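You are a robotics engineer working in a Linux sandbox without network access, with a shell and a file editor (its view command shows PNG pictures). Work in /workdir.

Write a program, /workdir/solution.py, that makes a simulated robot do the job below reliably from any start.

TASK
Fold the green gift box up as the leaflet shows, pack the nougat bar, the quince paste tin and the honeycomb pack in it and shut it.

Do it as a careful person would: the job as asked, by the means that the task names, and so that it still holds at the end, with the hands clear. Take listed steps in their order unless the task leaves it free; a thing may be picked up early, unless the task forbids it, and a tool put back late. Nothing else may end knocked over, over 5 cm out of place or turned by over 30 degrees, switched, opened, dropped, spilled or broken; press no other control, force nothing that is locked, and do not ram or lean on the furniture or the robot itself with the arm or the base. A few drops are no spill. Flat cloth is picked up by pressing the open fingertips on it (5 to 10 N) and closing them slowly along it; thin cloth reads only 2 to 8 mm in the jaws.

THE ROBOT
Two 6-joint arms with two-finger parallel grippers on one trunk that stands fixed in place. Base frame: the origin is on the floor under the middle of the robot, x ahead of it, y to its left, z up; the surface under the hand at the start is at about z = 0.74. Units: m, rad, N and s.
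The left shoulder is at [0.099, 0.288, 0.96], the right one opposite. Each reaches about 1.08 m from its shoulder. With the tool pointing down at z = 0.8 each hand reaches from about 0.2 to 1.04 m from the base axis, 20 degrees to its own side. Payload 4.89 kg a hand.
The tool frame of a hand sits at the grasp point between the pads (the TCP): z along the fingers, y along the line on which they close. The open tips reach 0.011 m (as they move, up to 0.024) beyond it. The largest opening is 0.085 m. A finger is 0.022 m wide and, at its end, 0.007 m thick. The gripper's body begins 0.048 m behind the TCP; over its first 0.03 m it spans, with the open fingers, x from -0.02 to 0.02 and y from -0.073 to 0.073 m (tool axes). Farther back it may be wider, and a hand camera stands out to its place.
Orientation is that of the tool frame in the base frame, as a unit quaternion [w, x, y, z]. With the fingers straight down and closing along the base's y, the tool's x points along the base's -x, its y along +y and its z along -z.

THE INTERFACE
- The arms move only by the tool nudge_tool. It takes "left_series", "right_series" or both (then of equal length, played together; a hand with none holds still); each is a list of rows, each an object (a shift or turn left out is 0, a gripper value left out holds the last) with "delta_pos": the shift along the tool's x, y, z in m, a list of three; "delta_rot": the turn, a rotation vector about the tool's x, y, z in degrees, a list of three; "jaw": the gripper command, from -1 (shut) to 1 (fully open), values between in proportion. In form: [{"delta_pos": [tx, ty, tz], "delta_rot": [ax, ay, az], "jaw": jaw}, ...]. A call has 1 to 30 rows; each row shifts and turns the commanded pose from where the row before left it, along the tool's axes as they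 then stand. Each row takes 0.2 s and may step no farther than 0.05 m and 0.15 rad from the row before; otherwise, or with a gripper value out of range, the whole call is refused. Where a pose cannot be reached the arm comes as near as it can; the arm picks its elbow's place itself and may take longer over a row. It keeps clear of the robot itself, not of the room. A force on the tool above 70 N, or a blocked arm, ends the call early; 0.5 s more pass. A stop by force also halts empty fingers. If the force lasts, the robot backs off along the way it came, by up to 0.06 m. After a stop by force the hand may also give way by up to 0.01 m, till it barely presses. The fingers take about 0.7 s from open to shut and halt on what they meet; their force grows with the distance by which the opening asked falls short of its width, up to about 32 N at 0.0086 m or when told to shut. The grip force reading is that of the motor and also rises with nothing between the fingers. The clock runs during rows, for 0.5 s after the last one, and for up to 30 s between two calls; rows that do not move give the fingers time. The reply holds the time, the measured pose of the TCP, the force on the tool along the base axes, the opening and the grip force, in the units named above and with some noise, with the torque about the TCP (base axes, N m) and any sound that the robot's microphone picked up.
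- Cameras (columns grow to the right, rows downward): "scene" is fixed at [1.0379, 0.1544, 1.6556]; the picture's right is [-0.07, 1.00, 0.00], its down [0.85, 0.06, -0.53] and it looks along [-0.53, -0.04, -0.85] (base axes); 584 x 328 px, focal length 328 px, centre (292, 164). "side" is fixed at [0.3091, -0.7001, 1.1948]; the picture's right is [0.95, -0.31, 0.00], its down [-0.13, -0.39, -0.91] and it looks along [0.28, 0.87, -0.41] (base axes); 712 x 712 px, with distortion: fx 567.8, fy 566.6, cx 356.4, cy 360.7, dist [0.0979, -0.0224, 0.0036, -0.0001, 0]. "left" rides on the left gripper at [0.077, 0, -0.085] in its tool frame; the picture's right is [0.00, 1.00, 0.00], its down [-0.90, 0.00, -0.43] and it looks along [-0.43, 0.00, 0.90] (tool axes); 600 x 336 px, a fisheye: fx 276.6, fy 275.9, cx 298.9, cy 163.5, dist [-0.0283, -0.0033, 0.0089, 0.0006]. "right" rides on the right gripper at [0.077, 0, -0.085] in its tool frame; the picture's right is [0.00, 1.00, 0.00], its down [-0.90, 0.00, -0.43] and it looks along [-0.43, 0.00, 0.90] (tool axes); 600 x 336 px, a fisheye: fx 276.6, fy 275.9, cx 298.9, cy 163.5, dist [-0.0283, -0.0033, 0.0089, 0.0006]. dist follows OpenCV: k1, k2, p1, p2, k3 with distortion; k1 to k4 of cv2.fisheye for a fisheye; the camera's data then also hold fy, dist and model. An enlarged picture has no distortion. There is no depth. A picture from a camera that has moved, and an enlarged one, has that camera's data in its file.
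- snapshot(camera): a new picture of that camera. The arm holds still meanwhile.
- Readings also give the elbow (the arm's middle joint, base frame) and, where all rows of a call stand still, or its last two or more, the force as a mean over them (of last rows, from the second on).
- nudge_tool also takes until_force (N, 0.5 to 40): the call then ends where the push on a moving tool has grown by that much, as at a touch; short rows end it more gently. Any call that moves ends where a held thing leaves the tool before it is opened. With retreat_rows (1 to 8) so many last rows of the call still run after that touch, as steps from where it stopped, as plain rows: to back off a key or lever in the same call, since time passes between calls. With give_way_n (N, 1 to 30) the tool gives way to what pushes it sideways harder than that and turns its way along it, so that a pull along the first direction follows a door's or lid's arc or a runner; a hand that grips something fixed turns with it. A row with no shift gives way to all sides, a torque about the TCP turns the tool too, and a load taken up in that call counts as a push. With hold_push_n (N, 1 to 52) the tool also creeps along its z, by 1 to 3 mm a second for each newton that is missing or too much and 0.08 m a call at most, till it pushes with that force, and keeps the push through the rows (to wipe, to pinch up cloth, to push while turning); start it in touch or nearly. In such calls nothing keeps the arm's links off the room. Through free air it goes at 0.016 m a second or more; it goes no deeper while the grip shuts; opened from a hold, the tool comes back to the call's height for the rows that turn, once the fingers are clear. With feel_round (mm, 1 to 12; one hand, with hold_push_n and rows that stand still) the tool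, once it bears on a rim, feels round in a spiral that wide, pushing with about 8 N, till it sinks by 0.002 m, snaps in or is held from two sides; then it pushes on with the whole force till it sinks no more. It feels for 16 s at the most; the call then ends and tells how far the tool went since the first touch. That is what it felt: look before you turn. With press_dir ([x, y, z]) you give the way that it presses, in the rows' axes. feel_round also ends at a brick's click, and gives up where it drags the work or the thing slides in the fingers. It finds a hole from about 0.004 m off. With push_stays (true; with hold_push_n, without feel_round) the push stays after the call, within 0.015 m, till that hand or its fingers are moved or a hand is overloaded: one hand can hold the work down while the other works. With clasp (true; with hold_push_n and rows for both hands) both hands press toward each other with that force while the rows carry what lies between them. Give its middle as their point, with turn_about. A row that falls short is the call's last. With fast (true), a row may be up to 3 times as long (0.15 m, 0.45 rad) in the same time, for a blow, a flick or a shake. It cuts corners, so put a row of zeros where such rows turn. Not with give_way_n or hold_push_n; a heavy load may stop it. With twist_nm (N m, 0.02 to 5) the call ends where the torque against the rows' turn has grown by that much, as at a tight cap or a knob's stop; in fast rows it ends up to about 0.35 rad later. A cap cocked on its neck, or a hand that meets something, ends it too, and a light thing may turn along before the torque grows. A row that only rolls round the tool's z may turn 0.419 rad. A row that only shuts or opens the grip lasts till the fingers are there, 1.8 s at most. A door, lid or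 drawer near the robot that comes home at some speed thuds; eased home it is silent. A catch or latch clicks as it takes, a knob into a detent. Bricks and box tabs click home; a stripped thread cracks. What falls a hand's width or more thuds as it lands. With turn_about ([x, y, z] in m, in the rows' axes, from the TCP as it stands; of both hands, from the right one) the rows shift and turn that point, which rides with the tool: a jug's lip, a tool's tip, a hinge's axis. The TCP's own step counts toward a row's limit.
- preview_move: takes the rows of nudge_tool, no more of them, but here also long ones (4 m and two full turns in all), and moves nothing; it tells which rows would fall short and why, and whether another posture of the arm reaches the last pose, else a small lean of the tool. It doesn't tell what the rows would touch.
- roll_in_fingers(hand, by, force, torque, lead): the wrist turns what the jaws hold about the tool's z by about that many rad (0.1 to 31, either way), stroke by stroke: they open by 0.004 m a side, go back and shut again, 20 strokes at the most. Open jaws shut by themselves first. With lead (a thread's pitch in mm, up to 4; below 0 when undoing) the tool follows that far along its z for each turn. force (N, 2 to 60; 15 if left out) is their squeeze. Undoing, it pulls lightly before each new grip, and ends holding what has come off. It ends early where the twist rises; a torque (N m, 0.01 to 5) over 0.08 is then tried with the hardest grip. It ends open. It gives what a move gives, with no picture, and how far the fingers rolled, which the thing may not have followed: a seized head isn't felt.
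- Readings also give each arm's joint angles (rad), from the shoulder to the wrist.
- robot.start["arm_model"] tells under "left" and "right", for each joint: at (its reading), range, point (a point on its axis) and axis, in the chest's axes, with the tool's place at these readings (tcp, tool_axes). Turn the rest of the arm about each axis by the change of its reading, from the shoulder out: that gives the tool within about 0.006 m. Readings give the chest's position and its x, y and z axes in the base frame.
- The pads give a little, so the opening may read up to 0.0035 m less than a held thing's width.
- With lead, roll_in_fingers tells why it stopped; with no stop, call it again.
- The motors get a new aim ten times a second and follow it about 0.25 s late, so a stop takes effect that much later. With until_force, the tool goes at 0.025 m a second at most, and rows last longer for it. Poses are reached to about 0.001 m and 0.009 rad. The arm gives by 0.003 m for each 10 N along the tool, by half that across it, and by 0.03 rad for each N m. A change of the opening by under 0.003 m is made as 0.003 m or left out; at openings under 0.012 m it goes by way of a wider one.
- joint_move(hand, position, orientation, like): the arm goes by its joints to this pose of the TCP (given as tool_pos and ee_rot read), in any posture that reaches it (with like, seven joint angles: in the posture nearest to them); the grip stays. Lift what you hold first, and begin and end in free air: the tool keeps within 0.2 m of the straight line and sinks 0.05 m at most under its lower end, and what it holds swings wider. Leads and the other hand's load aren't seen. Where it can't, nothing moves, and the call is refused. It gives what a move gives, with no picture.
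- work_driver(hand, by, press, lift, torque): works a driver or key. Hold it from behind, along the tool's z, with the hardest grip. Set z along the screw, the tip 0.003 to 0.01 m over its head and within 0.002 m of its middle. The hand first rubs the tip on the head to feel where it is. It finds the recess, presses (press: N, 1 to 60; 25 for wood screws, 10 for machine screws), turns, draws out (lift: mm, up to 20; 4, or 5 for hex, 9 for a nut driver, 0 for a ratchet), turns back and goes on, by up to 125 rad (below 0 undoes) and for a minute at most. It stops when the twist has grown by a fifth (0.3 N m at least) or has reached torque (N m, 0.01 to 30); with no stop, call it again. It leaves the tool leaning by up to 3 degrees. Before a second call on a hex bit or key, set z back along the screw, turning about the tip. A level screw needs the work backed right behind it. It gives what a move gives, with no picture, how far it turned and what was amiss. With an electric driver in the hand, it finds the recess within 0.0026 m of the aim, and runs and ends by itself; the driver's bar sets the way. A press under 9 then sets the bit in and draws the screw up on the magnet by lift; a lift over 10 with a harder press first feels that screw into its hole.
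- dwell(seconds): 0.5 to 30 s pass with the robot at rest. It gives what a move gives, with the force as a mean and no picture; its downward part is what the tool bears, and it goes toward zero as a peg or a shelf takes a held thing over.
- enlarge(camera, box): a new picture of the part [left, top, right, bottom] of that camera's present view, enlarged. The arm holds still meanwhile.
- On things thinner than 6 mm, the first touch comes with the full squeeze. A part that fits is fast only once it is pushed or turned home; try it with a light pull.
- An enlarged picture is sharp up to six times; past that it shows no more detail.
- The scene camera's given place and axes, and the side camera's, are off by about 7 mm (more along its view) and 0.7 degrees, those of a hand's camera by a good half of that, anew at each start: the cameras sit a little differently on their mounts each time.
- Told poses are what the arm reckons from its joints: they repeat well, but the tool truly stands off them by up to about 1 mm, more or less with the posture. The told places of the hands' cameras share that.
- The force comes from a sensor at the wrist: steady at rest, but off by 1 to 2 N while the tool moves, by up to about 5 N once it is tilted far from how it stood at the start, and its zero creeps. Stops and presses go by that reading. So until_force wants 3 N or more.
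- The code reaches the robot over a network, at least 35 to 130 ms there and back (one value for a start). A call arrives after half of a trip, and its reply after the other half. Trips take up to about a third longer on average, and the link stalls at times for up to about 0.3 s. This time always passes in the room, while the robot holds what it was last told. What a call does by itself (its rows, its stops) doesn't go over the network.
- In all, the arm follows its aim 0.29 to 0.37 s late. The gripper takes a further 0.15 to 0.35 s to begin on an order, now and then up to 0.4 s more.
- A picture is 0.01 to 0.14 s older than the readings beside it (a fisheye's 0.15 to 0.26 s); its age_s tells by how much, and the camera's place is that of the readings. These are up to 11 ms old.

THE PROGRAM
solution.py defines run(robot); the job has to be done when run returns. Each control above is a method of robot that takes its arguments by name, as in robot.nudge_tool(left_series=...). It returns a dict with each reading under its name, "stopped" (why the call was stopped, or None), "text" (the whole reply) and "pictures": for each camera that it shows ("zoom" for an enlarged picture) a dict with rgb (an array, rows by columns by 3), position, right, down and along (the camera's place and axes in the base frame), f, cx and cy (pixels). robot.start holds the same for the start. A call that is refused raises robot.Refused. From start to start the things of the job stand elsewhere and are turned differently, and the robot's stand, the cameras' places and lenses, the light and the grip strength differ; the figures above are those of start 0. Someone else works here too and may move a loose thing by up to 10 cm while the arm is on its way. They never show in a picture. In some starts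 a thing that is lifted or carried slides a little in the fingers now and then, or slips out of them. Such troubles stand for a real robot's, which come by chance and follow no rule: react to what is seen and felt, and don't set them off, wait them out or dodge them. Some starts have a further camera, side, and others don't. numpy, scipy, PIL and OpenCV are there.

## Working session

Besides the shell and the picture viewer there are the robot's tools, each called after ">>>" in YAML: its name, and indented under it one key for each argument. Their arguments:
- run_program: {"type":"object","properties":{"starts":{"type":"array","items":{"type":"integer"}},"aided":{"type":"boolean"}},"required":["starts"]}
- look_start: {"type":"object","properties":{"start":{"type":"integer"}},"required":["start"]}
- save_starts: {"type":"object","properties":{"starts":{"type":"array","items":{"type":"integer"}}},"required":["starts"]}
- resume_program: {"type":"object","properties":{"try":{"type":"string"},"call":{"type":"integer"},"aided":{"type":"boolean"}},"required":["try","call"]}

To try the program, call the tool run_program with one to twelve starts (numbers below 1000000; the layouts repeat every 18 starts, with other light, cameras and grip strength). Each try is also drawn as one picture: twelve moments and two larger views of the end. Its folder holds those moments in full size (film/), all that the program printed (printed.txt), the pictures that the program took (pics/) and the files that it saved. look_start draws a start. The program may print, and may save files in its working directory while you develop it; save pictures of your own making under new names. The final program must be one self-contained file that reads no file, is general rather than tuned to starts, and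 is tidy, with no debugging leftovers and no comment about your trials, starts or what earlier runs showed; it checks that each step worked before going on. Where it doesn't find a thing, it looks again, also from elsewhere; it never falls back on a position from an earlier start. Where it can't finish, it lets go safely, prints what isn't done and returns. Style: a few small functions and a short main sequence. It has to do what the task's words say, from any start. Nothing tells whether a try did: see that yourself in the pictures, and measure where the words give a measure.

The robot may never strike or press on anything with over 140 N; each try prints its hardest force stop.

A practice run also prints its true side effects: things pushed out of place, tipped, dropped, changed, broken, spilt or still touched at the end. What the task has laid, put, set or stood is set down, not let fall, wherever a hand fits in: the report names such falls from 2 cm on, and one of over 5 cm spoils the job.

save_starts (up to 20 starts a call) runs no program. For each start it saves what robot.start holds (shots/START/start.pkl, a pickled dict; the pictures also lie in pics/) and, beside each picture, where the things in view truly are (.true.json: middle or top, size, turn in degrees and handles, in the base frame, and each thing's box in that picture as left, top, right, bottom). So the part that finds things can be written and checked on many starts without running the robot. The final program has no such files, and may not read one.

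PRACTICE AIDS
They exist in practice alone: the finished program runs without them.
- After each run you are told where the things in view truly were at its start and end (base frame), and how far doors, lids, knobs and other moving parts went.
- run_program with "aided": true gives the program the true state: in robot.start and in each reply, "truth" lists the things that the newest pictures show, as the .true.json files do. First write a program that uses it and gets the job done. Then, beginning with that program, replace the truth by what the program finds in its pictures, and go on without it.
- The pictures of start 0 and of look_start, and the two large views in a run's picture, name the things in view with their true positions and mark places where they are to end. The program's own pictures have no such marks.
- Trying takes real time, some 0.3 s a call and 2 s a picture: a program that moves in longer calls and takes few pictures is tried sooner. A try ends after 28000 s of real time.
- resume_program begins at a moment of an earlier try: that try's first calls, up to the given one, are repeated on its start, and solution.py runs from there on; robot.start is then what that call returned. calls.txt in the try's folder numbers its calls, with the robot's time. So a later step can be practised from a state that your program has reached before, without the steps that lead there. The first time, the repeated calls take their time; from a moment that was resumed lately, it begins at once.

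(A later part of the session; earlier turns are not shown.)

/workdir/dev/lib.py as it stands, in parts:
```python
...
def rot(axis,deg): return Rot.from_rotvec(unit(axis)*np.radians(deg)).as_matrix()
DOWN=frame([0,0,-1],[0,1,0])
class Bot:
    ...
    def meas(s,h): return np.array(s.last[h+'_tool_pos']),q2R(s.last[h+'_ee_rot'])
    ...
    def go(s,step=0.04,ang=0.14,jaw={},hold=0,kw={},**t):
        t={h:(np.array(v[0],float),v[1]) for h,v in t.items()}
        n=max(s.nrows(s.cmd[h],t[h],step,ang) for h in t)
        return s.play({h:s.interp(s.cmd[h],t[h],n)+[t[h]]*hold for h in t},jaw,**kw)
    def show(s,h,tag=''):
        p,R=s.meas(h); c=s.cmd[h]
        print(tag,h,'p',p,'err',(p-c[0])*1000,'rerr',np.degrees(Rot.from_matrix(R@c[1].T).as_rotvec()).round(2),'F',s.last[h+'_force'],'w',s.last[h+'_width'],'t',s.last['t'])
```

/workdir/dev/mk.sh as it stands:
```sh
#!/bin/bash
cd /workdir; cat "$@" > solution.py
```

View /workdir/pics/leaf.png

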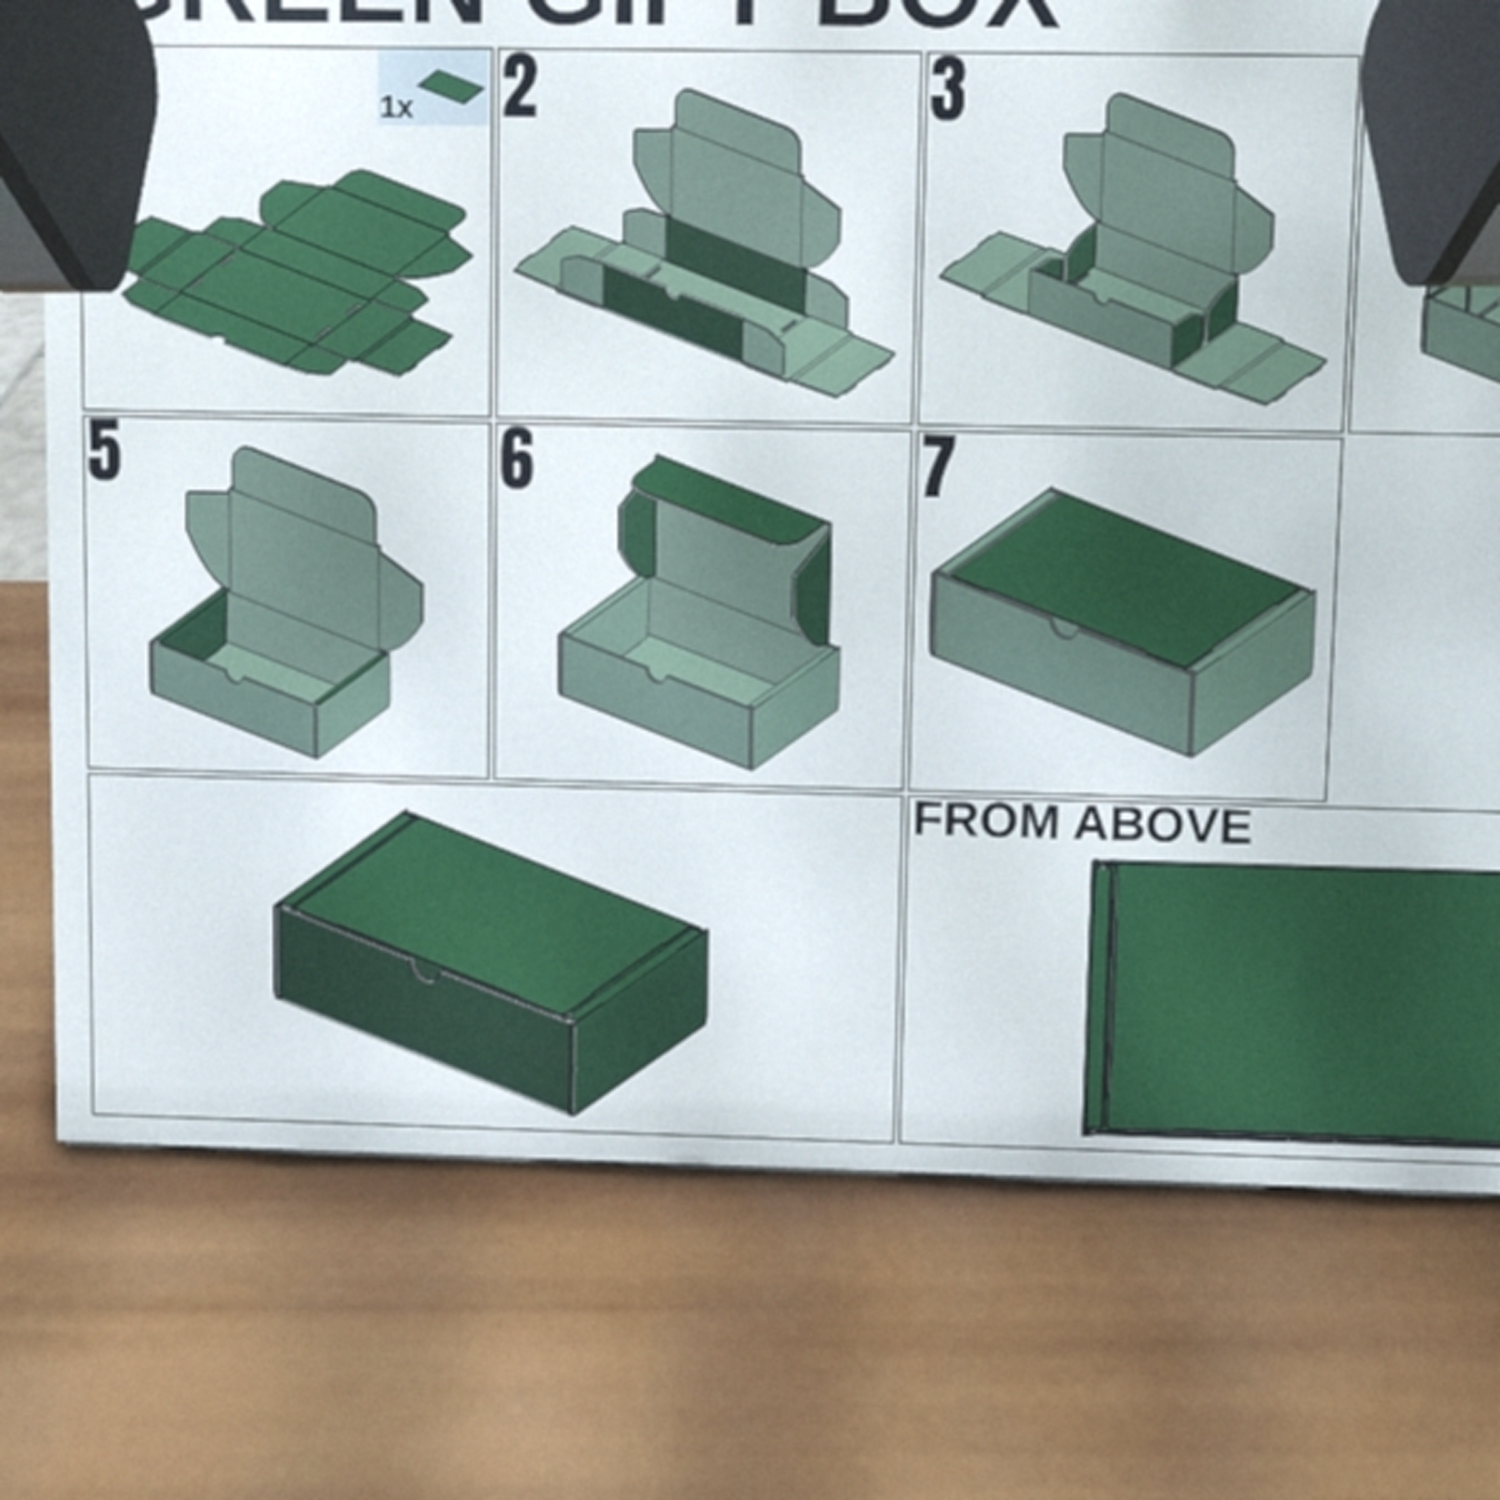

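View /workdir/pics/close.png

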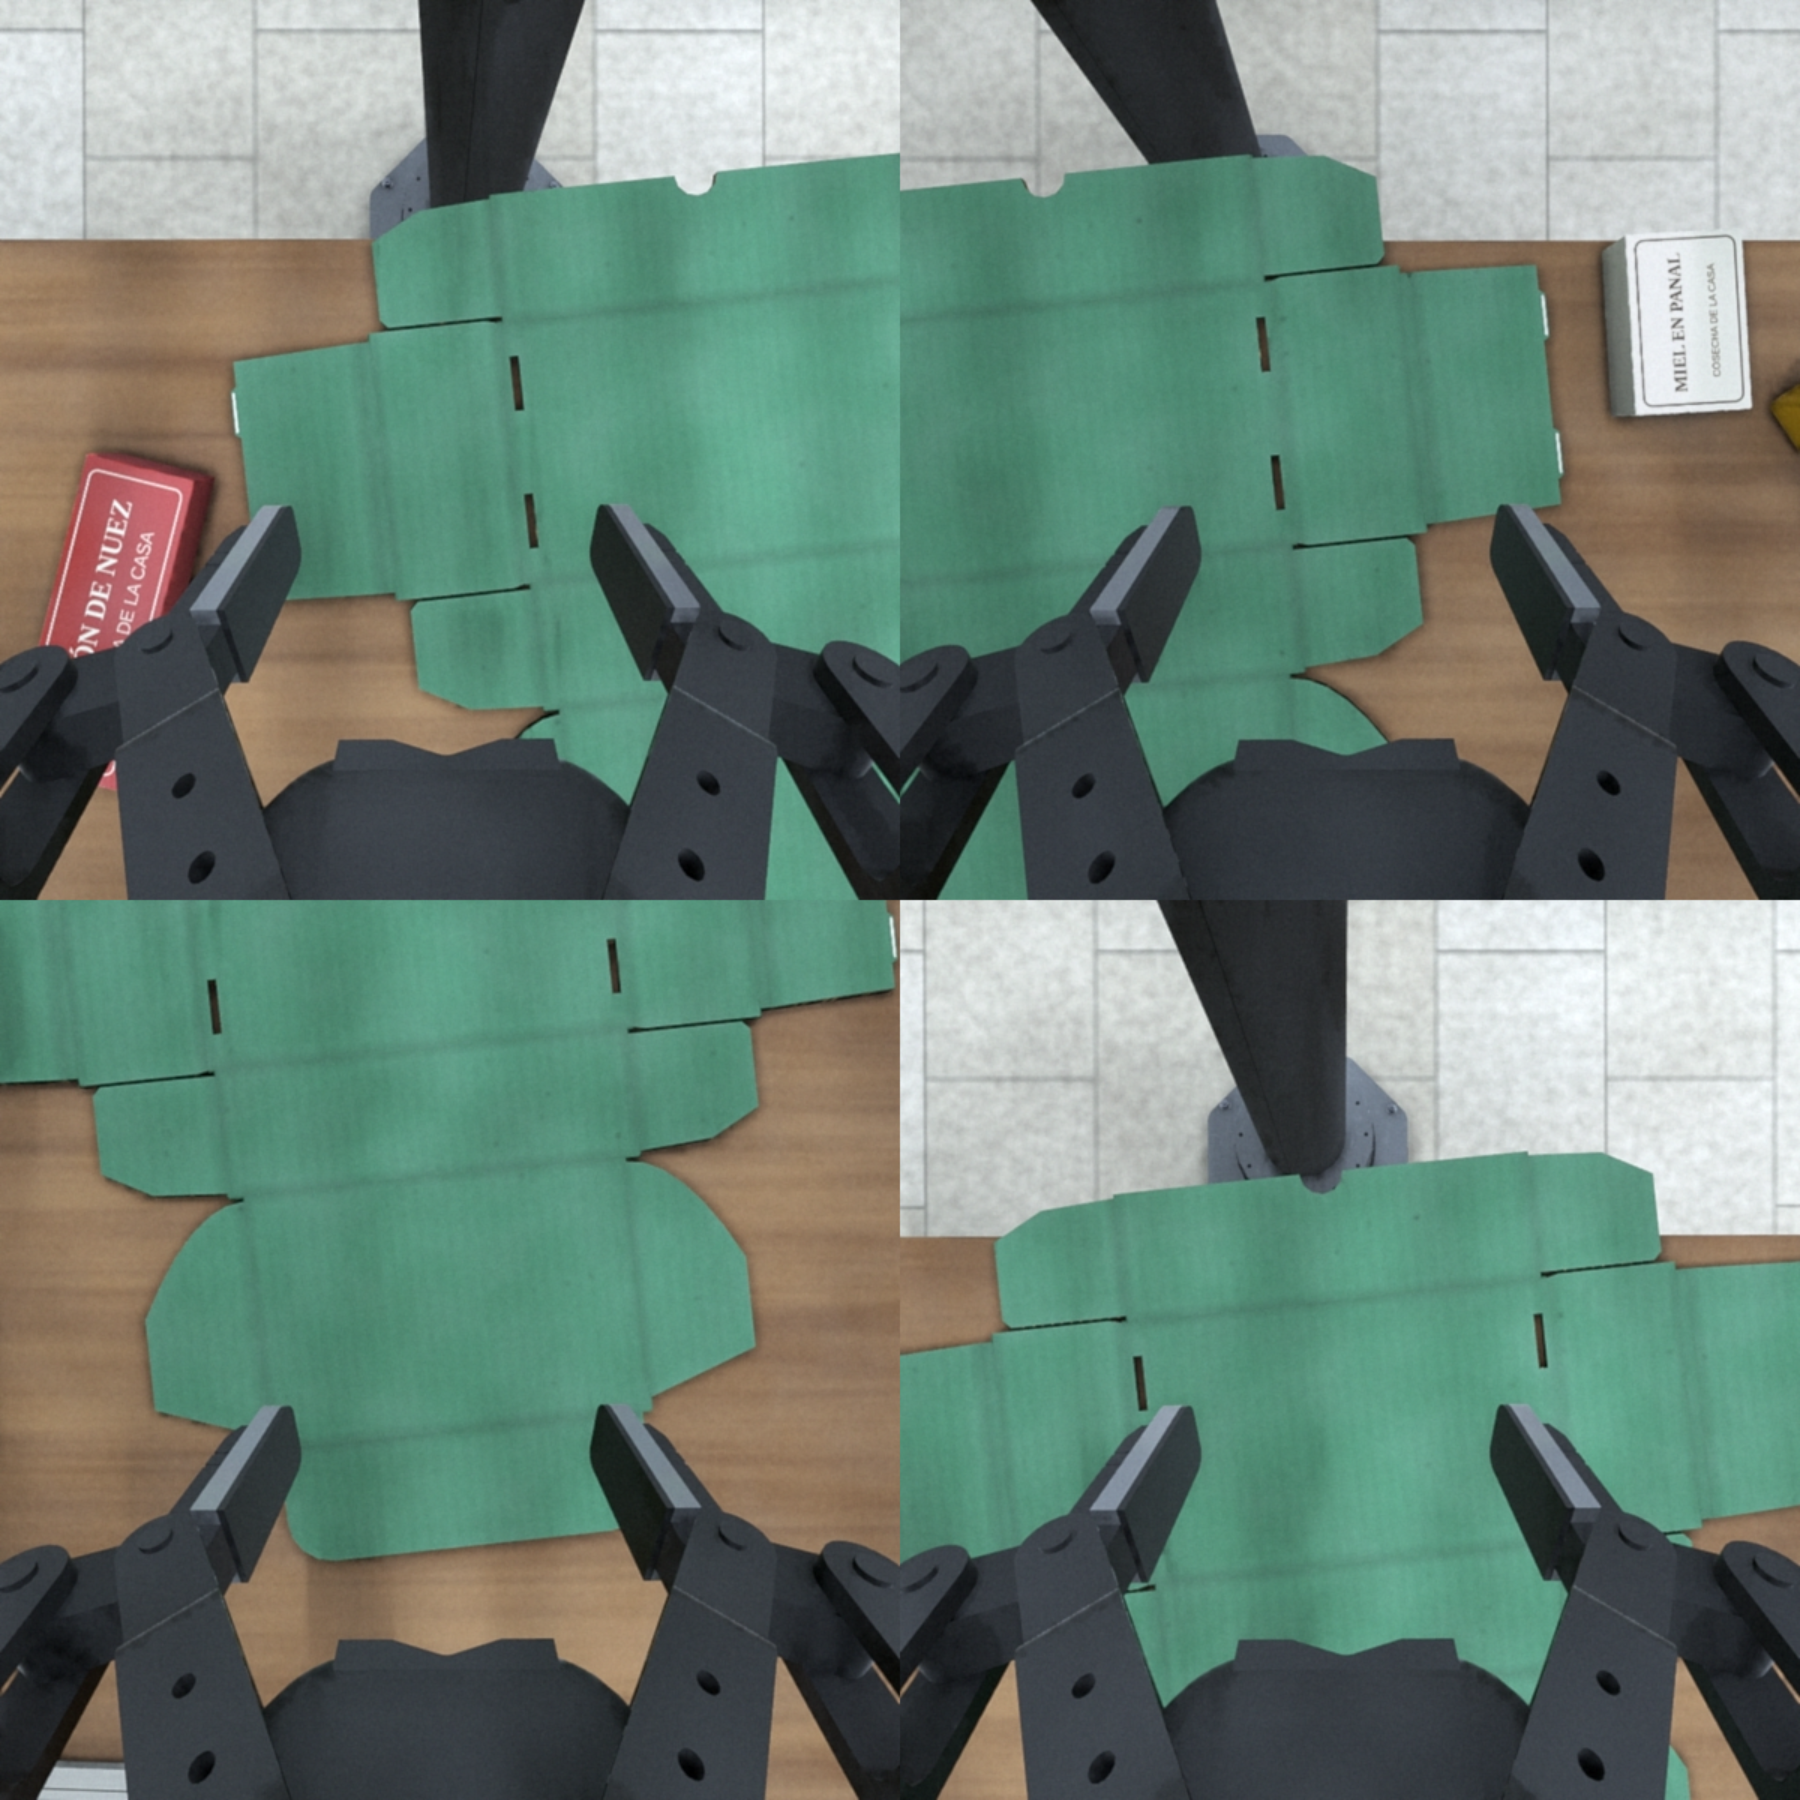

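```bash
cd /workdir; cat > dev/cam.py <<'E'
import numpy as np, cv2, json
def load(path):
    d=json.load(open(path+'.json')); d['rgb']=cv2.imread(path+'.png')[:,:,::-1]
    for k in('position','right','down','along'): d[k]=np.array(d[k])
    return d
def project(pic,P):
    Q=(np.asarray(P,float)-pic['position'])@np.column_stack([pic['right'],pic['down'],pic['along']])
    x,y,z=Q[...,0],Q[...,1],Q[...,2]
    m=pic.get('model'); k=pic.get('dist')
    if m=='fisheye':
        r=np.hypot(x,y)+1e-12; t=np.arctan2(r,z); t2=t*t
        d=t*(1+t2*(k[0]+t2*(k[1]+t2*(k[2]+t2*k[3]))))/r; u,v=x*d,y*d; bad=t>1.3
    else:
        bad=z<0.01; z=np.maximum(z,0.01); u,v=x/z,y/z
        if m=='radial':
            r2=u*u+v*v; bad=bad|(r2>1.5); d=1+r2*(k[0]+r2*(k[1]+r2*k[4]))
            u,v=u*d+2*k[2]*u*v+k[3]*(r2+2*u*u),v*d+k[2]*(r2+2*v*v)+2*k[3]*u*v
    out=np.stack([pic['cx']+pic['f']*u,pic['cy']+pic.get('fy',pic['f'])*v],-1)
    out[bad]=-1e4
    return out
E
cat > /tmp/o.py <<'E'
import sys; sys.path.insert(0,'dev')
from cam import *
c=np.array([0.45,0.082,0.743]); a=np.radians(6); X=np.array([np.cos(a),np.sin(a),0]); Y=np.array([-np.sin(a),np.cos(a),0])
S=3.0
xs=np.arange(-150,340,1/S)/1000; ys=np.arange(-270,270,1/S)/1000
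P=c+xs[:,None,None]*X+ys[None,:,None]*Y
def ortho(n):
    pic=load('runs/003_start0/pics/'+n); uv=project(pic,P).astype(np.float32)-0.5
    return cv2.remap(np.ascontiguousarray(pic['rgb'][:,:,::-1]),uv[...,0],uv[...,1],cv2.INTER_CUBIC)
for n in ['003_zoom','005_zoom','008_zoom','010_zoom','012_zoom']:
    im=ortho(n)
    for x in range(-150,340,10):
        i=int((x+150)*S); cv2.line(im,(0,i),(12 if x%50 else 2000,i),(0,0,255),1)
        if x%50==0: cv2.putText(im,str(x),(14,i),0,0.5,(0,0,255))
    for y in range(-270,270,10):
        j=int((y+270)*S); cv2.line(im,(j,0),(j,12 if y%50 else 2000),(0,0,255),1)
        if y%50==0: cv2.putText(im,str(y),(j,25),0,0.5,(0,0,255))
    cv2.imwrite('pics/o_'+n+'.png',im)
E
python3 /tmp/o.py
cat > /tmp/t.py <<'E'
import json,glob,numpy as np
acc={}
for s in range(18):
    th={}
    for f in glob.glob(f'shots/{s}/pics/*.true.json'):
        for t in json.load(open(f))['things']: th[t['name']]=t
    b=th['green gift box']; c=np.array(b['centre']); a=np.radians(b['yaw']+90); R=np.array([[np.cos(a),-np.sin(a),0],[np.sin(a),np.cos(a),0],[0,0,1]])
    for n,t in th.items():
        if n.startswith('green'):
            for k in('centre','pivot','top'):
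                if k in t: acc.setdefault((n,k),[]).append((np.array(t[k])-c)@R*1000)
            if 'handles' in t: acc.setdefault((n,'h'),[]).append((np.array(t['handles'][0])-c)@R*1000)
        if n=='leaflet': print(s,t)
for k in sorted(acc): print(k,len(acc[k]),np.mean(acc[k],0).round(1),np.std(acc[k],0).round(1))
E
python3 /tmp/t.py
```

```text
('green gift box', 'centre') 18 [0. 0. 0.] [0. 0. 0.]
('green gift box back wall', 'centre') 13 [99.3 -0.1  0. ] [0.4 0.6 0. ]
('green gift box back wall', 'pivot') 13 [66.6 -0.1  0. ] [0.4 0.5 0. ]
('green gift box front wall', 'centre') 12 [-98.7   0.    0. ] [0.3 0.7 0. ]
('green gift box front wall', 'pivot') 12 [-66.4  -0.2   0. ] [0.3 0.6 0. ]
('green gift box inside', 'top') 18 [ 4.1 -0.   2. ] [0.4 0.5 0. ]
('green gift box left back ear', 'centre') 9 [ 97.6 135.    0. ] [0.9 0.8 0. ]
('green gift box left back ear', 'h') 9 [ 93.6 159.4   0. ] [0.9 0.7 0. ]
('green gift box left back ear', 'pivot') 9 [ 99.8 105.2   0. ] [0.5 0.5 0. ]
('green gift box left front ear', 'centre') 14 [-97.6 134.8   0. ] [0.7 0.6 0. ]
('green gift box left front ear', 'h') 14 [-93.6 159.3   0. ] [0.7 0.6 0. ]
('green gift box left front ear', 'pivot') 14 [-99.7 104.8   0. ] [0.5 0.6 0. ]
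('green gift box left inner wall', 'centre') 12 [-1.000e-01  2.122e+02  0.000e+00] [1.1 0.3 0. ]
('green gift box left inner wall', 'h') 12 [ -0.  236.5   0. ] [1.2 0.4 0. ]
('green gift box left inner wall', 'pivot') 12 [1.0e-01 1.8e+02 0.0e+00] [0.8 0.3 0. ]
('green gift box left lid wing', 'centre') 12 [198.  121.5   0. ] [0.7 1.1 0. ]
('green gift box left lid wing', 'h') 12 [212.1 145.2   0. ] [0.9 1.2 0. ]
('green gift box left lid wing', 'pivot') 12 [194.6  97.2   0. ] [0.6 0.9 0. ]
('green gift box left outer wall', 'centre') 8 [ -0.3 141.    0. ] [0.7 0.4 0. ]
('green gift box left outer wall', 'pivot') 8 [ -0.3 108.4   0. ] [0.7 0.3 0. ]
('green gift box left wall top', 'centre') 11 [ -0. 177.   0.] [1.  0.4 0. ]
('green gift box left wall top', 'pivot') 11 [ -0.  173.4   0. ] [0.8 0.4 0. ]
('green gift box lid', 'centre') 12 [196.5  -0.2   0. ] [0.4 1.  0. ]
('green gift box lid', 'pivot') 12 [ 1.316e+02 -1.000e-01  0.000e+00] [0.4 0.9 0. ]
('green gift box right back ear', 'centre') 15 [  97.6 -135.2    0. ] [0.6 0.6 0. ]
('green gift box right back ear', 'h') 15 [  93.7 -159.6    0. ] [0.9 0.7 0. ]
('green gift box right back ear', 'pivot') 15 [  99.7 -105.2    0. ] [0.8 0.6 0. ]
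('green gift box right front ear', 'centre') 14 [ -97.6 -134.9    0. ] [0.7 0.7 0. ]
('green gift box right front ear', 'h') 14 [ -93.6 -159.5    0. ] [0.9 0.6 0. ]
('green gift box right front ear', 'pivot') 14 [ -99.5 -104.8    0. ] [0.7 0.7 0. ]
('green gift box right inner wall', 'centre') 13 [  -0.3 -212.3    0. ] [1.2 0.3 0. ]
('green gift box right inner wall', 'h') 13 [-2.000e-01 -2.365e+02  0.000e+00] [1.3 0.4 0. ]
('green gift box right inner wall', 'pivot') 13 [   0.  -180.1    0. ] [1.1 0.4 0. ]
('green gift box right lid wing', 'centre') 12 [ 197.7 -121.8    0. ] [0.8 1.  0. ]
('green gift box right lid wing', 'h') 12 [ 211.7 -145.5    0. ] [0.9 1.  0. ]
('green gift box right lid wing', 'pivot') 12 [194.6 -97.5   0. ] [0.7 0.9 0. ]
('green gift box right outer wall', 'centre') 16 [  -0.  -140.9    0. ] [0.9 0.4 0. ]
('green gift box right outer wall', 'pivot') 16 [ 1.000e-01 -1.084e+02  0.000e+00] [0.7 0.4 0. ]
('green gift box right wall top', 'centre') 15 [-1.00e-01 -1.77e+02  0.00e+00] [1.  0.3 0. ]
('green gift box right wall top', 'pivot') 15 [  -0.2 -173.3    0. ] [1.  0.3 0. ]
('green gift box tuck flap', 'centre') 9 [290.3   0.    0. ] [0.2 1.7 0. ]
('green gift box tuck flap', 'h') 9 [3.113e+02 1.000e-01 0.000e+00] [0.3 1.7 0. ]
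('green gift box tuck flap', 'pivot') 9 [ 2.613e+02 -1.000e-01  0.000e+00] [0.4 1.8 0. ]
```

View /workdir/pics/o_003_zoom.png

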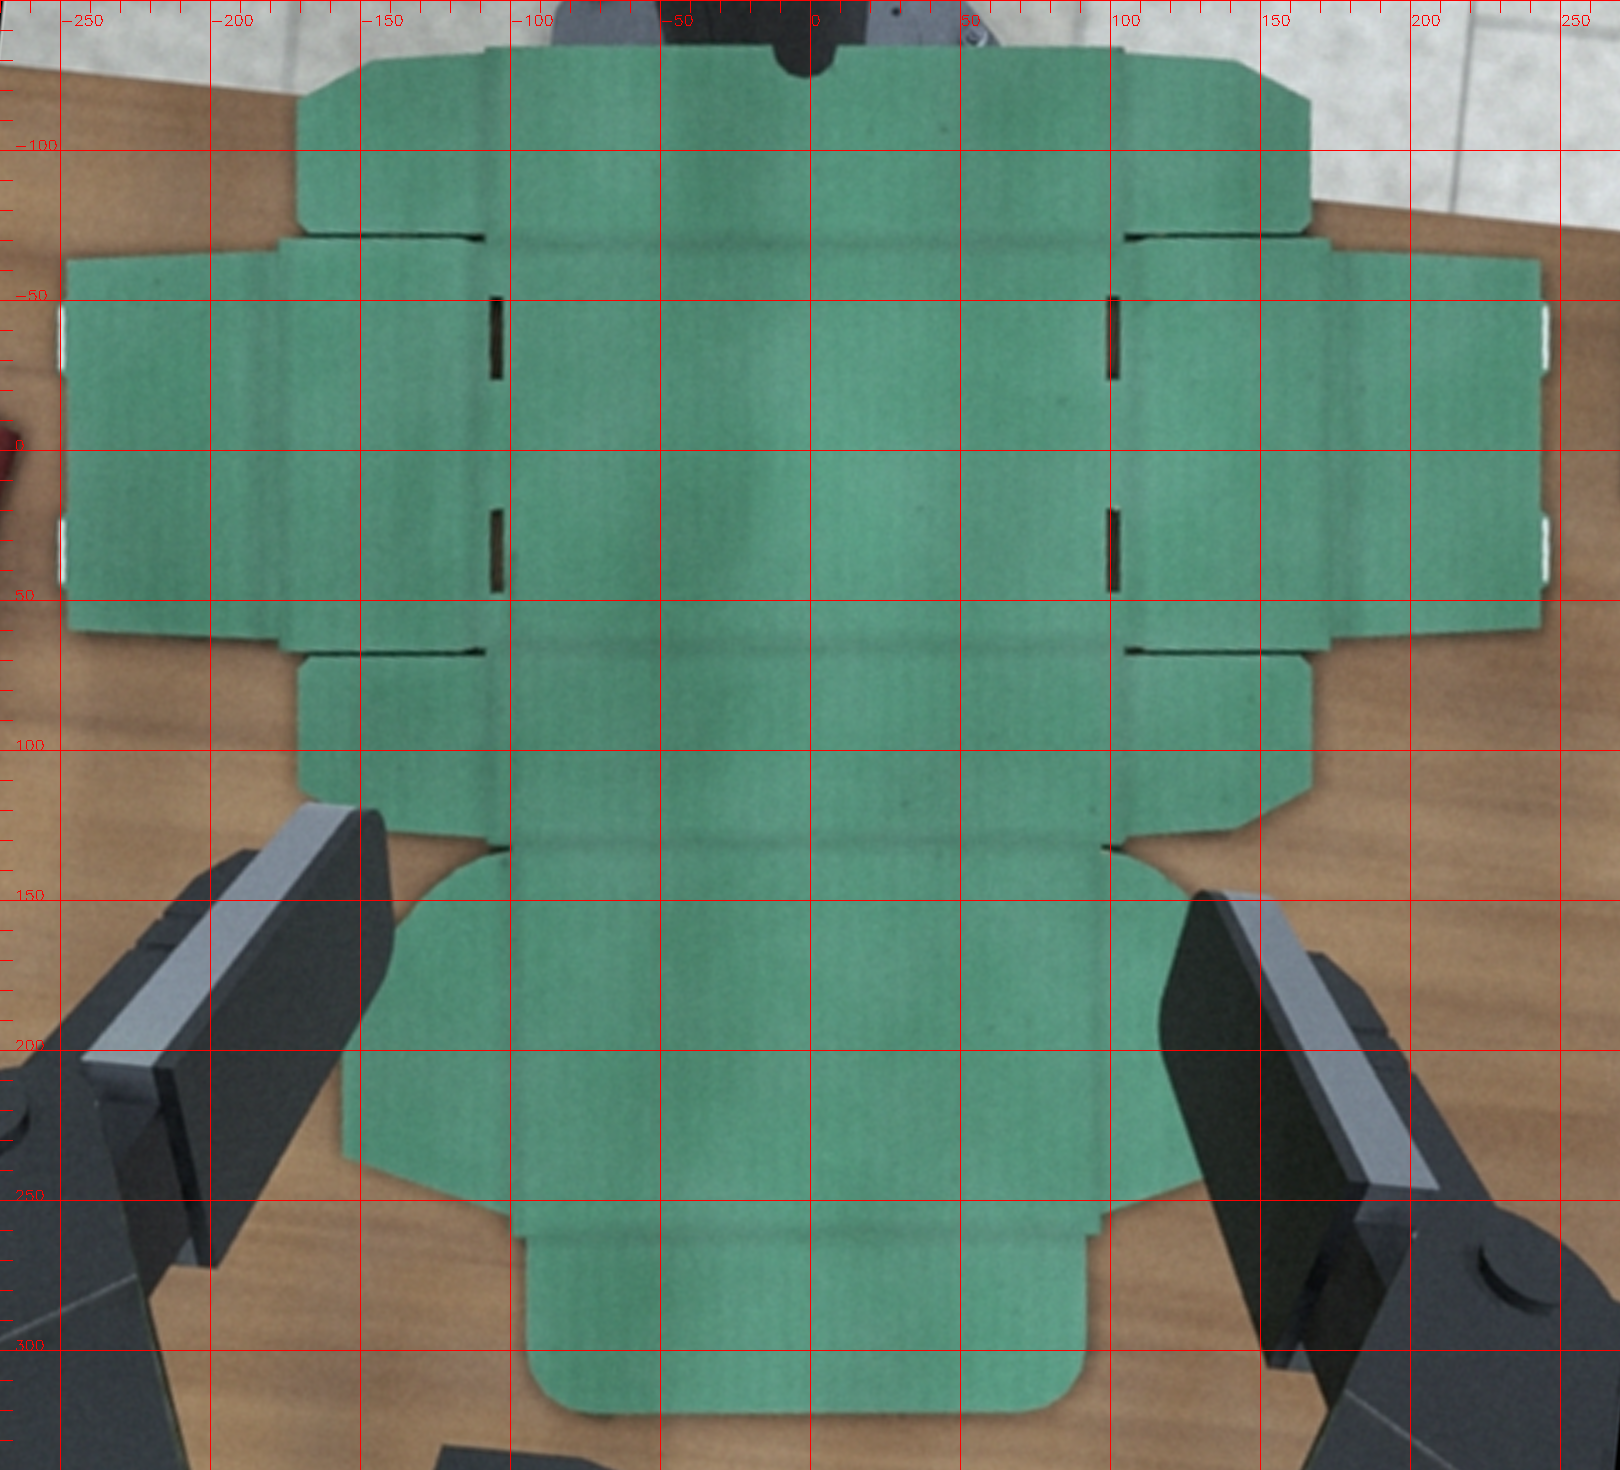

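```bash
cd /workdir; cat > dev/e2.py <<'E'
def run(robot):
    b=Bot(robot); h='right'
    base=np.array([0.62,-0.42,0.80])
    b.go(right=(base+[0,0,0.1],DOWN),jaw={h:-1})
    for jaw,tilts in ((-1,[(0,0),(1,10),(1,30),(1,45),(1,60),(2,10),(2,30),(2,45),(2,-45),(3,40)]),(1,[(0,0),(1,5),(1,20),(1,45),(2,30)]),(0,[(0,0)]),(-0.5,[(0,0)])):
        for ax,deg in tilts:
            R=DOWN if ax==0 else rot([[1,0,0],[0,1,0],[1,1,0]][ax-1],deg)@DOWN
            b.go(right=(base,R),jaw={h:jaw},hold=4); F0=np.array(b.last[h+'_force'])
            r=b.go(right=(base-[0,0,0.07],R),step=0.005,kw=dict(until_force=4))
            p1=b.meas(h)[0]; f1=r[h+'_force']
            r=robot.dwell(seconds=0.5); b.last=r
            p,Rm=b.meas(h); F=np.array(r[h+'_force'])-F0
            print('jaw',jaw,r[h+'_width'],ax,deg,'n(tool)',R.T@[0,0,-1],'height',round((p[2]-0.74)*1000,2),round((p1[2]-0.74)*1000,2),'F',F,f1)
            if deg==0 and jaw==-1:
                print(r['text'])
                for k in range(4):
                    b.go(right=(b.cmd[h][0]-[0,0,0.001],R),hold=2); b.show(h)
                for k in range(3):
                    b.go(right=(b.cmd[h][0],R),hold=2); b.show(h)
                for k in range(3):
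                    b.go(right=(b.cmd[h][0]+[0.003,0,0],R),hold=2); b.show(h)
            b.go(right=(base,R),hold=1); b.show(h)
E
dev/mk.sh dev/lib.py dev/e2.py
```

```text
(no output)
```

>>> run_program:
  starts: [0]
  aided: true

```text
start 0: the program ran to its end; ended at 137 s after 79 calls; force stops 0; side effects: none; picture: runs/004_start0/film.png
truly, at the start (base frame, m): green gift box middle [0.45, 0.082, 0.741], turned -84.0 degrees; nougat bar middle [0.539, -0.22, 0.749], turned 166.0 degrees; green gift box inside top [0.454, 0.083, 0.743], turned -84.0 degrees; quince paste tin middle [0.46, 0.486, 0.749], turned -146.0 degrees; honeycomb pack middle [0.398, 0.383, 0.749], turned -177.0 degrees; green gift box right back ear middle [0.561, -0.042, 0.741], turned to 0.0 degrees (shut 90.0, open 0.0); green gift box right outer wall middle [0.465, -0.058, 0.741], turned to 0.0 degrees (shut 90.0, open 0.0); green gift box right wall top middle [0.468, -0.094, 0.741], turned to 0.0 degrees (shut 90.0, open 0.0); green gift box right lid wing middle [0.66, -0.018, 0.741], turned to 0.0 degrees (shut 90.0, open 0.0); green gift box right inner wall middle [0.472, -0.129, 0.741], turned to 0.0 degrees (shut 90.0, open 0.0); green gift box back wall middle [0.549, 0.092, 0.741], turned to -0.0 degrees (shut 90.0, open 0.0); green gift box lid middle [0.646, 0.102, 0.741], turned to -0.0 degrees (shut 90.0, open 0.0); green gift box right front ear middle [0.367, -0.062, 0.741], turned to -0.0 degrees (shut 90.0, open 0.0); green gift box left lid wing middle [0.635, 0.223, 0.741], turned to 0.0 degrees (shut 90.0, open 0.0); green gift box left back ear middle [0.534, 0.226, 0.741], turned to 0.0 degrees (shut 90.0, open 0.0);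 green gift box left inner wall middle [0.429, 0.293, 0.741], turned to 0.0 degrees (shut 90.0, open 0.0)
truly, at the end (base frame, m): green gift box middle [0.45, 0.082, 0.741], turned -84.0 degrees; nougat bar middle [0.539, -0.22, 0.749], turned 166.0 degrees; green gift box inside top [0.454, 0.083, 0.743], turned -84.0 degrees; quince paste tin middle [0.46, 0.486, 0.749], turned -146.0 degrees; honeycomb pack middle [0.398, 0.383, 0.749], turned -177.0 degrees; green gift box right inner wall middle [0.472, -0.129, 0.741], turned to 0.0 degrees (shut 90.0, open 0.0); green gift box right wall top middle [0.468, -0.094, 0.741], turned to 0.0 degrees (shut 90.0, open 0.0); green gift box left lid wing middle [0.635, 0.223, 0.741], turned to 0.0 degrees (shut 90.0, open 0.0); green gift box left back ear middle [0.534, 0.226, 0.741], turned to 0.0 degrees (shut 90.0, open 0.0); green gift box left inner wall middle [0.429, 0.293, 0.741], turned to 0.0 degrees (shut 90.0, open 0.0); green gift box right back ear middle [0.561, -0.042, 0.741], turned to 0.0 degrees (shut 90.0, open 0.0); green gift box left wall top middle [0.432, 0.258, 0.741], turned to 0.0 degrees (shut 90.0, open 0.0); green gift box right outer wall middle [0.465, -0.058, 0.741], turned to 0.0 degrees (shut 90.0, open 0.0); green gift box right lid wing middle [0.66, -0.018, 0.741], turned to 0.0 degrees (shut 90.0, open 0.0); green gift box left outer wall middle [0.436, 0.222, 0.741], turned to 0.0 degrees (shut 90.0, open 0.0); green gift box right front ear middle [0.367, -0.062, 0.741], turned to -0.0 degrees (shut 90.0, open 0.0)
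truly, parts that move: green gift box right back ear turns from 90 (shut) to 0 (open) degrees: 0 at the start, 0 to 0 on the way, 0 at the end; green gift box right outer wall turns from 90 (shut) to 0 (open) degrees: 0 at the start, 0 to 0 on the way, 0 at the end; green gift box right wall top turns from 90 (shut) to 0 (open) degrees: 0 at the start, 0 to 0 on the way, 0 at the end; green gift box right lid wing turns from 90 (shut) to 0 (open) degrees: 0 at the start, 0 to 0 on the way, 0 at the end; green gift box right inner wall turns from 90 (shut) to 0 (open) degrees: 0 at the start, 0 to 0 on the way, 0 at the end; green gift box back wall turns from 90 (shut) to 0 (open) degrees: -0 at the start, -0 to -0 on the way, -0 at the end; green gift box lid turns from 90 (shut) to 0 (open) degrees: -0 at the start, -0 to -0 on the way, -0 at the end; green gift box right front ear turns from 90 (shut) to 0 (open) degrees: -0 at the start, -0 to -0 on the way, -0 at the end
 1 0.0853 0 0 n(tool) [0. 0. 1.] height 10.1 10.1 F [0.5 0.2 0.5] [0.8, 0.8, 1.0]
 right p [ 0.6193 -0.4199  0.7996] err [-0.7  0.1 -0.4] rerr [0.11 0.   0.11] F [0.6, 0.2, -0.6] w 0.0853 t 95.0
STOP stopped in row 12 (right hand): the force on the tool changed by as much as was asked; the commanded pose now lies on the row's line, as far along as the tool got
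jaw 1 0.0853 1 5 n(tool) [ 0.     -0.0872  0.9962] height 14.1 14.0 F [-0.6 -0.1  1.7] [0.1, 1.3, 1.1]
 right p [ 0.6195 -0.4196  0.7996] err [-0.5  0.4 -0.4] rerr [-0.07  0.11  0.  ] F [-0.2, 0.5, -1.2] w 0.0853 t 102.0
STOP stopped in row 10 (right hand): the force on the tool changed by as much as was asked; the commanded pose now lies on the row's line, as far along as the tool got
jaw 1 0.0853 1 20 n(tool) [ 0.     -0.342   0.9397] height 25.7 25.6 F [ 0.3 -0.5  0.7] [-0.6, 1.3, -1.0]
 right p [ 0.62   -0.4207  0.7995] err [ 0.  -0.7 -0.5] rerr [ 0.28 -0.36  0.05] F [-0.6, 1.3, -1.4] w 0.0853 t 108.5
STOP stopped in row 6 (right hand): the force on the tool changed by as much as was asked; the commanded pose now lies on the row's line, as far along as the tool got
jaw 1 0.0853 1 45 n(tool) [ 0.     -0.7071  0.7071] height 41.4 41.4 F [-0.7 -0.2  0.5] [-1.7, 2.3, -0.6]
 right p [ 0.6196 -0.4203  0.7998] err [-0.4 -0.3 -0.2] rerr [ 0.28 -0.11 -0.04] F [-1.2, 1.9, -2.1] w 0.0853 t 114.7
STOP stopped in row 12 (right hand): the force on the tool changed by as much as was asked; the commanded pose now lies on the row's line, as far along as the tool got
jaw 1 0.0853 2 30 n(tool) [-0.5    0.     0.866] height 14.5 14.5 F [-0.5  0.3  1. ] [-2.2, 2.4, 2.1]
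 right p [ 0.6192 -0.4196  0.8   ] err [-0.8  0.4  0. ] rerr [-0.06  0.13 -0.22] F [-2.1, 1.4, 0.5] w 0.0853 t 122.9
STOP stopped in row 10 (right hand): the force on the tool changed by as much as was asked; the commanded pose now lies on the row's line, as far along as the tool got
jaw 0 0.0432 0 0 n(tool) [0. 0. 1.] height 21.6 21.5 F [-0.2 -0.4  1.1] [0.3, 0.4, 0.7]
 right p [ 0.6195 -0.4194  0.8   ] err [-0.5  0.6  0. ] rerr [-0.11  0.11  0.23] F [0.2, 0.3, -0.5] w 0.0432 t 129.9
STOP stopped in row 10 (right hand): the force on the tool changed by as much as was asked; the commanded pose now lies on the row's line, as far along as the tool got
jaw -0.5 0.0212 0 0 n(tool) [0. 0. 1.] height 23.5 23.4 F [0.2 0.5 1. ] [0.1, 0.6, 1.2]
 right p [ 0.6195 -0.4207  0.8001] err [-0.5 -0.7  0.1] rerr [ 0.46 -0.34 -0.34] F [0.3, 0.2, -0.6] w 0.0212 t 136.7
```

```bash
cd /workdir; cat $(ls -d runs/* | tail -1)/printed.txt | cut -c1-220
```

```text
STOP stopped in row 10 (right hand): the force on the tool changed by as much as was asked; the commanded pose now lies on the row's line, as far along as the tool got
jaw -1 0.0 0 0 n(tool) [0. 0. 1.] height 23.3 23.3 F [-0.1 -1.1  0. ] [0.1, -0.1, 1.2]
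t: 8.4
left_tool_pos: [0.604, 0.4394, 1.0487]
left_ee_rot: [0.001, 0.001, 1.0, 0.0]
left_force: [-0.2, -0.2, 0.3]
left_mean force: [-0.09, -0.29, 0.23]
left_torque: [0.03, -0.02, 0.01]
left_width: 0.0853
left_gripper_force: 0.1
left_joint angles: [-0.284, 0.108, 0.0, 1.698, 1.81, 1.571, -0.286]
left_elbow: [0.106, 0.4259, 1.382]
right_tool_pos: [0.6205, -0.4199, 0.7633]
right_ee_rot: [0.001, -0.001, 1.0, 0.001]
right_force: [0.0, -0.5, 0.5]
right_mean force: [0.15, -0.45, 0.63]
right_torque: [0.07, 0.01, 0.01]
right_width: 0.0
right_gripper_force: 25.5
right_joint angles: [-0.243, 0.536, 0.0, 1.99, 2.527, 1.567, -0.244]
right_elbow: [0.2731, -0.465, 1.325]
chest position: [-0.0, -0.0, 0.9599]
chest axes: [[1.0, 0.0, 0.0], [0.0, 1.0, 0.0], [0.0, 0.0, 1.0]]
 right p [ 0.6205 -0.4199  0.7633] err [0. 0. 1.] rerr [ 0.11 -0.11  0.11] F [-0.2, -0.4, 2.8] w 0.0 t 9.7
 right p [ 0.6205 -0.4199  0.7633] err [0. 0. 2.] rerr [ 0.11 -0.11  0.11] F [-1.0, -0.2, 5.3] w 0.0 t 10.9
 right p [ 0.6205 -0.4199  0.7632] err [0.  0.  2.9] rerr [0.11 0.   0.11] F [-1.6, -0.2, 7.8] w 0.0 t 12.2
 right p [ 0.6205 -0.4199  0.7632] err [0.  0.  3.9] rerr [0.11 0.   0.11] F [-2.0, 0.0, 10.2] w 0.0 t 13.6
 right p [ 0.6205 -0.4199  0.7632] err [0.  0.  3.9] rerr [0.11 0.   0.11] F [-1.9, 0.0, 10.2] w 0.0 t 14.8
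 right p [ 0.6205 -0.4199  0.7632] err [0.  0.  3.9] rerr [0.11 0.   0.11] F [-2.1, 0.1, 10.2] w 0.0 t 16.1
 right p [ 0.6205 -0.4199  0.7632] err [0.  0.  3.9] rerr [0.11 0.   0.11] F [-2.0, 0.1, 10.2] w 0.0 t 17.4
 right p [ 0.6221 -0.4199  0.7632] err [-1.4  0.   3.9] rerr [0.11 0.23 0.11] F [-6.0, -0.2, 11.4] w 0.0 t 18.7
 right p [ 0.6242 -0.42    0.7633] err [-2.3 -0.1  4. ] rerr [0.11 0.23 0.11] F [-6.3, -0.1, 11.0] w 0.0 t 20.0
 right p [ 0.628  -0.4198  0.7633] err [-1.5  0.1  4. ] rerr [0.11 0.23 0.11] F [-6.6, 0.2, 11.0] w 0.0 t 21.2
 right p [ 0.6196 -0.42    0.8003] err [-0.4  0.   0.3] rerr [ 0.11 -0.23  0.11] F [0.6, 0.4, -0.6] w 0.0 t 22.5
STOP stopped in row 10 (right hand): the force on the tool changed by as much as was asked; the commanded pose now lies on the row's line, as far along as the tool got
jaw -1 0.0 1 10 n(tool) [ 0.     -0.1736  0.9848] height 23.6 23.6 F [0.4 0.2 0.9] [0.5, 1.3, 1.1]
 right p [ 0.6195 -0.4198  0.7999] err [-0.5  0.2 -0.1] rerr [ 0.33  0.04 -0.46] F [0.2, 0.3, -0.5] w 0.0 t 29.1
STOP stopped in row 10 (right hand): the force on the tool changed by as much as was asked; the commanded pose now lies on the row's line, as far along as the tool got
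jaw -1 0.0 1 30 n(tool) [ 0.    -0.5    0.866] height 22.5 22.5 F [0.4 0.4 0.5] [-0.6, 1.8, -0.2]
 right p [ 0.6202 -0.4197  0.8   ] err [0.2 0.3 0. ] rerr [0.02 0.11 0.03] F [-0.7, 1.8, -0.9] w 0.0 t 35.9
STOP stopped in row 11 (right hand): the force on the tool changed by as much as was asked; the commanded pose now lies on the row's line, as far along as the tool got
jaw -1 0.0 1 45 n(tool) [ 0.     -0.7071  0.7071] height 19.8 19.8 F [-0.7  0.1  0.4] [-1.7, 2.9, 0.2]
 right p [ 0.62   -0.4195  0.7998] err [ 0.   0.5 -0.2] rerr [ 0.03 -0.04  0.11] F [-1.0, 2.7, -1.4] w 0.0 t 42.8
STOP stopped in row 11 (right hand): the force on the tool changed by as much as was asked; the commanded pose now lies on the row's line, as far along as the tool got
jaw -1 0.0 1 60 n(tool) [ 0.    -0.866  0.5  ] height 21.3 21.1 F [-0.2  0.2  0.4] [-1.6, 2.3, -0.8]
 right p [ 0.6197 -0.4201  0.8004] err [-0.3 -0.1  0.4] rerr [ 0.26 -0.26 -0.02] F [-1.7, 2.4, -2.0] w 0.0 t 49.5
STOP stopped in row 10 (right hand): the force on the tool changed by as much as was asked; the commanded pose now lies on the row's line, as far along as the tool got
jaw -1 0.0 2 10 n(tool) [-0.1736  0.      0.9848] height 25.0 25.0 F [0.1 0.4 0.3] [-0.5, 1.4, 1.3]
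 right p [ 0.6199 -0.4196  0.7998] err [-0.1  0.4 -0.2] rerr [-0.11 -0.02  0.01] F [0.2, 0.7, 0.0] w 0.0 t 57.2
STOP stopped in row 10 (right hand): the force on the tool changed by as much as was asked; the commanded pose now lies on the row's line, as far along as the tool got
jaw -1 0.0 2 30 n(tool) [-0.5    0.     0.866] height 25.9 25.9 F [ 0.5 -0.1  0.2] [-1.9, 2.2, 2.3]
 right p [ 0.6202 -0.4199  0.7999] err [ 0.2  0.1 -0.1] rerr [ 0.22 -0.09 -0.06] F [-1.7, 1.7, 1.0] w 0.0 t 63.9
STOP stopped in row 10 (right hand): the force on the tool changed by as much as was asked; the commanded pose now lies on the row's line, as far along as the tool got
jaw -1 0.0 2 45 n(tool) [-0.7071  0.      0.7071] height 24.5 24.5 F [-0.6  0.2  0.4] [-2.5, 2.6, 2.5]
 right p [ 0.6194 -0.4198  0.8001] err [-0.6  0.2  0.1] rerr [0.26 0.03 0.02] F [-2.3, 2.2, 1.0] w 0.0 t 70.4
STOP stopped in row 10 (right hand): the force on the tool changed by as much as was asked; the commanded pose now lies on the row's line, as far along as the tool got
jaw -1 0.0 2 -45 n(tool) [0.7071 0.     0.7071] height 23.6 23.6 F [-0.4 -0.3  1. ] [4.6, -1.5, 0.6]
 right p [ 0.6204 -0.4203  0.8   ] err [ 0.4 -0.3  0. ] rerr [ 0.11 -0.03  0.04] F [4.0, -2.0, -1.6] w 0.0 t 79.0
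STOP stopped in row 10 (right hand): the force on the tool changed by as much as was asked; the commanded pose now lies on the row's line, as far along as the tool got
jaw -1 0.0 3 40 n(tool) [-0.4545 -0.4545  0.766 ] height 25.1 25.1 F [ 0.2 -0.1  0.5] [-2.7, 3.5, 1.4]
 right p [ 0.62   -0.4198  0.8003] err [0.  0.2 0.3] rerr [-0.23 -0.07 -0.08] F [-3.3, 2.7, -0.5] w 0.0 t 87.1
STOP stopped in row 13 (right hand): the force on the tool changed by as much as was asked; the commanded pose now lies on the row's line, as far along as the tool got
jaw 1 0.0853 0 0 n(tool) [0. 0. 1.] height 10.1 10.1 F [0.5 0.2 0.5] [0.8, 0.8, 1.0]
 right p [ 0.6193 -0.4199  0.7996] err [-0.7  0.1 -0.4] rerr [0.11 0.   0.11] F [0.6, 0.2, -0.6] w 0.0853 t 95.0
STOP stopped in row 12 (right hand): the force on the tool changed by as much as was asked; the commanded pose now lies on the row's line, as far along as the tool got
jaw 1 0.0853 1 5 n(tool) [ 0.     -0.0872  0.9962] height 14.1 14.0 F [-0.6 -0.1  1.7] [0.1, 1.3, 1.1]
 right p [ 0.6195 -0.4196  0.7996] err [-0.5  0.4 -0.4] rerr [-0.07  0.11  0.  ] F [-0.2, 0.5, -1.2] w 0.0853 t 102.0
STOP stopped in row 10 (right hand): the force on the tool changed by as much as was asked; the commanded pose now lies on the row's line, as far along as the tool got
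jaw 1 0.0853 1 20 n(tool) [ 0.     -0.342   0.9397] height 25.7 25.6 F [ 0.3 -0.5  0.7] [-0.6, 1.3, -1.0]
 right p [ 0.62   -0.4207  0.7995] err [ 0.  -0.7 -0.5] rerr [ 0.28 -0.36  0.05] F [-0.6, 1.3, -1.4] w 0.0853 t 108.5
STOP stopped in row 6 (right hand): the force on the tool changed by as much as was asked; the commanded pose now lies on the row's line, as far along as the tool got
jaw 1 0.0853 1 45 n(tool) [ 0.     -0.7071  0.7071] height 41.4 41.4 F [-0.7 -0.2  0.5] [-1.7, 2.3, -0.6]
 right p [ 0.6196 -0.4203  0.7998] err [-0.4 -0.3 -0.2] rerr [ 0.28 -0.11 -0.04] F [-1.2, 1.9, -2.1] w 0.0853 t 114.7
STOP stopped in row 12 (right hand): the force on the tool changed by as much as was asked; the commanded pose now lies on the row's line, as far along as the tool got
jaw 1 0.0853 2 30 n(tool) [-0.5    0.     0.866] height 14.5 14.5 F [-0.5  0.3  1. ] [-2.2, 2.4, 2.1]
 right p [ 0.6192 -0.4196  0.8   ] err [-0.8  0.4  0. ] rerr [-0.06  0.13 -0.22] F [-2.1, 1.4, 0.5] w 0.0853 t 122.9
STOP stopped in row 10 (right hand): the force on the tool changed by as much as was asked; the commanded pose now lies on the row's line, as far along as the tool got
jaw 0 0.0432 0 0 n(tool) [0. 0. 1.] height 21.6 21.5 F [-0.2 -0.4  1.1] [0.3, 0.4, 0.7]
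 right p [ 0.6195 -0.4194  0.8   ] err [-0.5  0.6  0. ] rerr [-0.11  0.11  0.23] F [0.2, 0.3, -0.5] w 0.0432 t 129.9
STOP stopped in row 10 (right hand): the force on the tool changed by as much as was asked; the commanded pose now lies on the row's line, as far along as the tool got
jaw -0.5 0.0212 0 0 n(tool) [0. 0. 1.] height 23.5 23.4 F [0.2 0.5 1. ] [0.1, 0.6, 1.2]
 right p [ 0.6195 -0.4207  0.8001] err [-0.5 -0.7  0.1] rerr [ 0.46 -0.34 -0.34] F [0.3, 0.2, -0.6] w 0.0212 t 136.7
```

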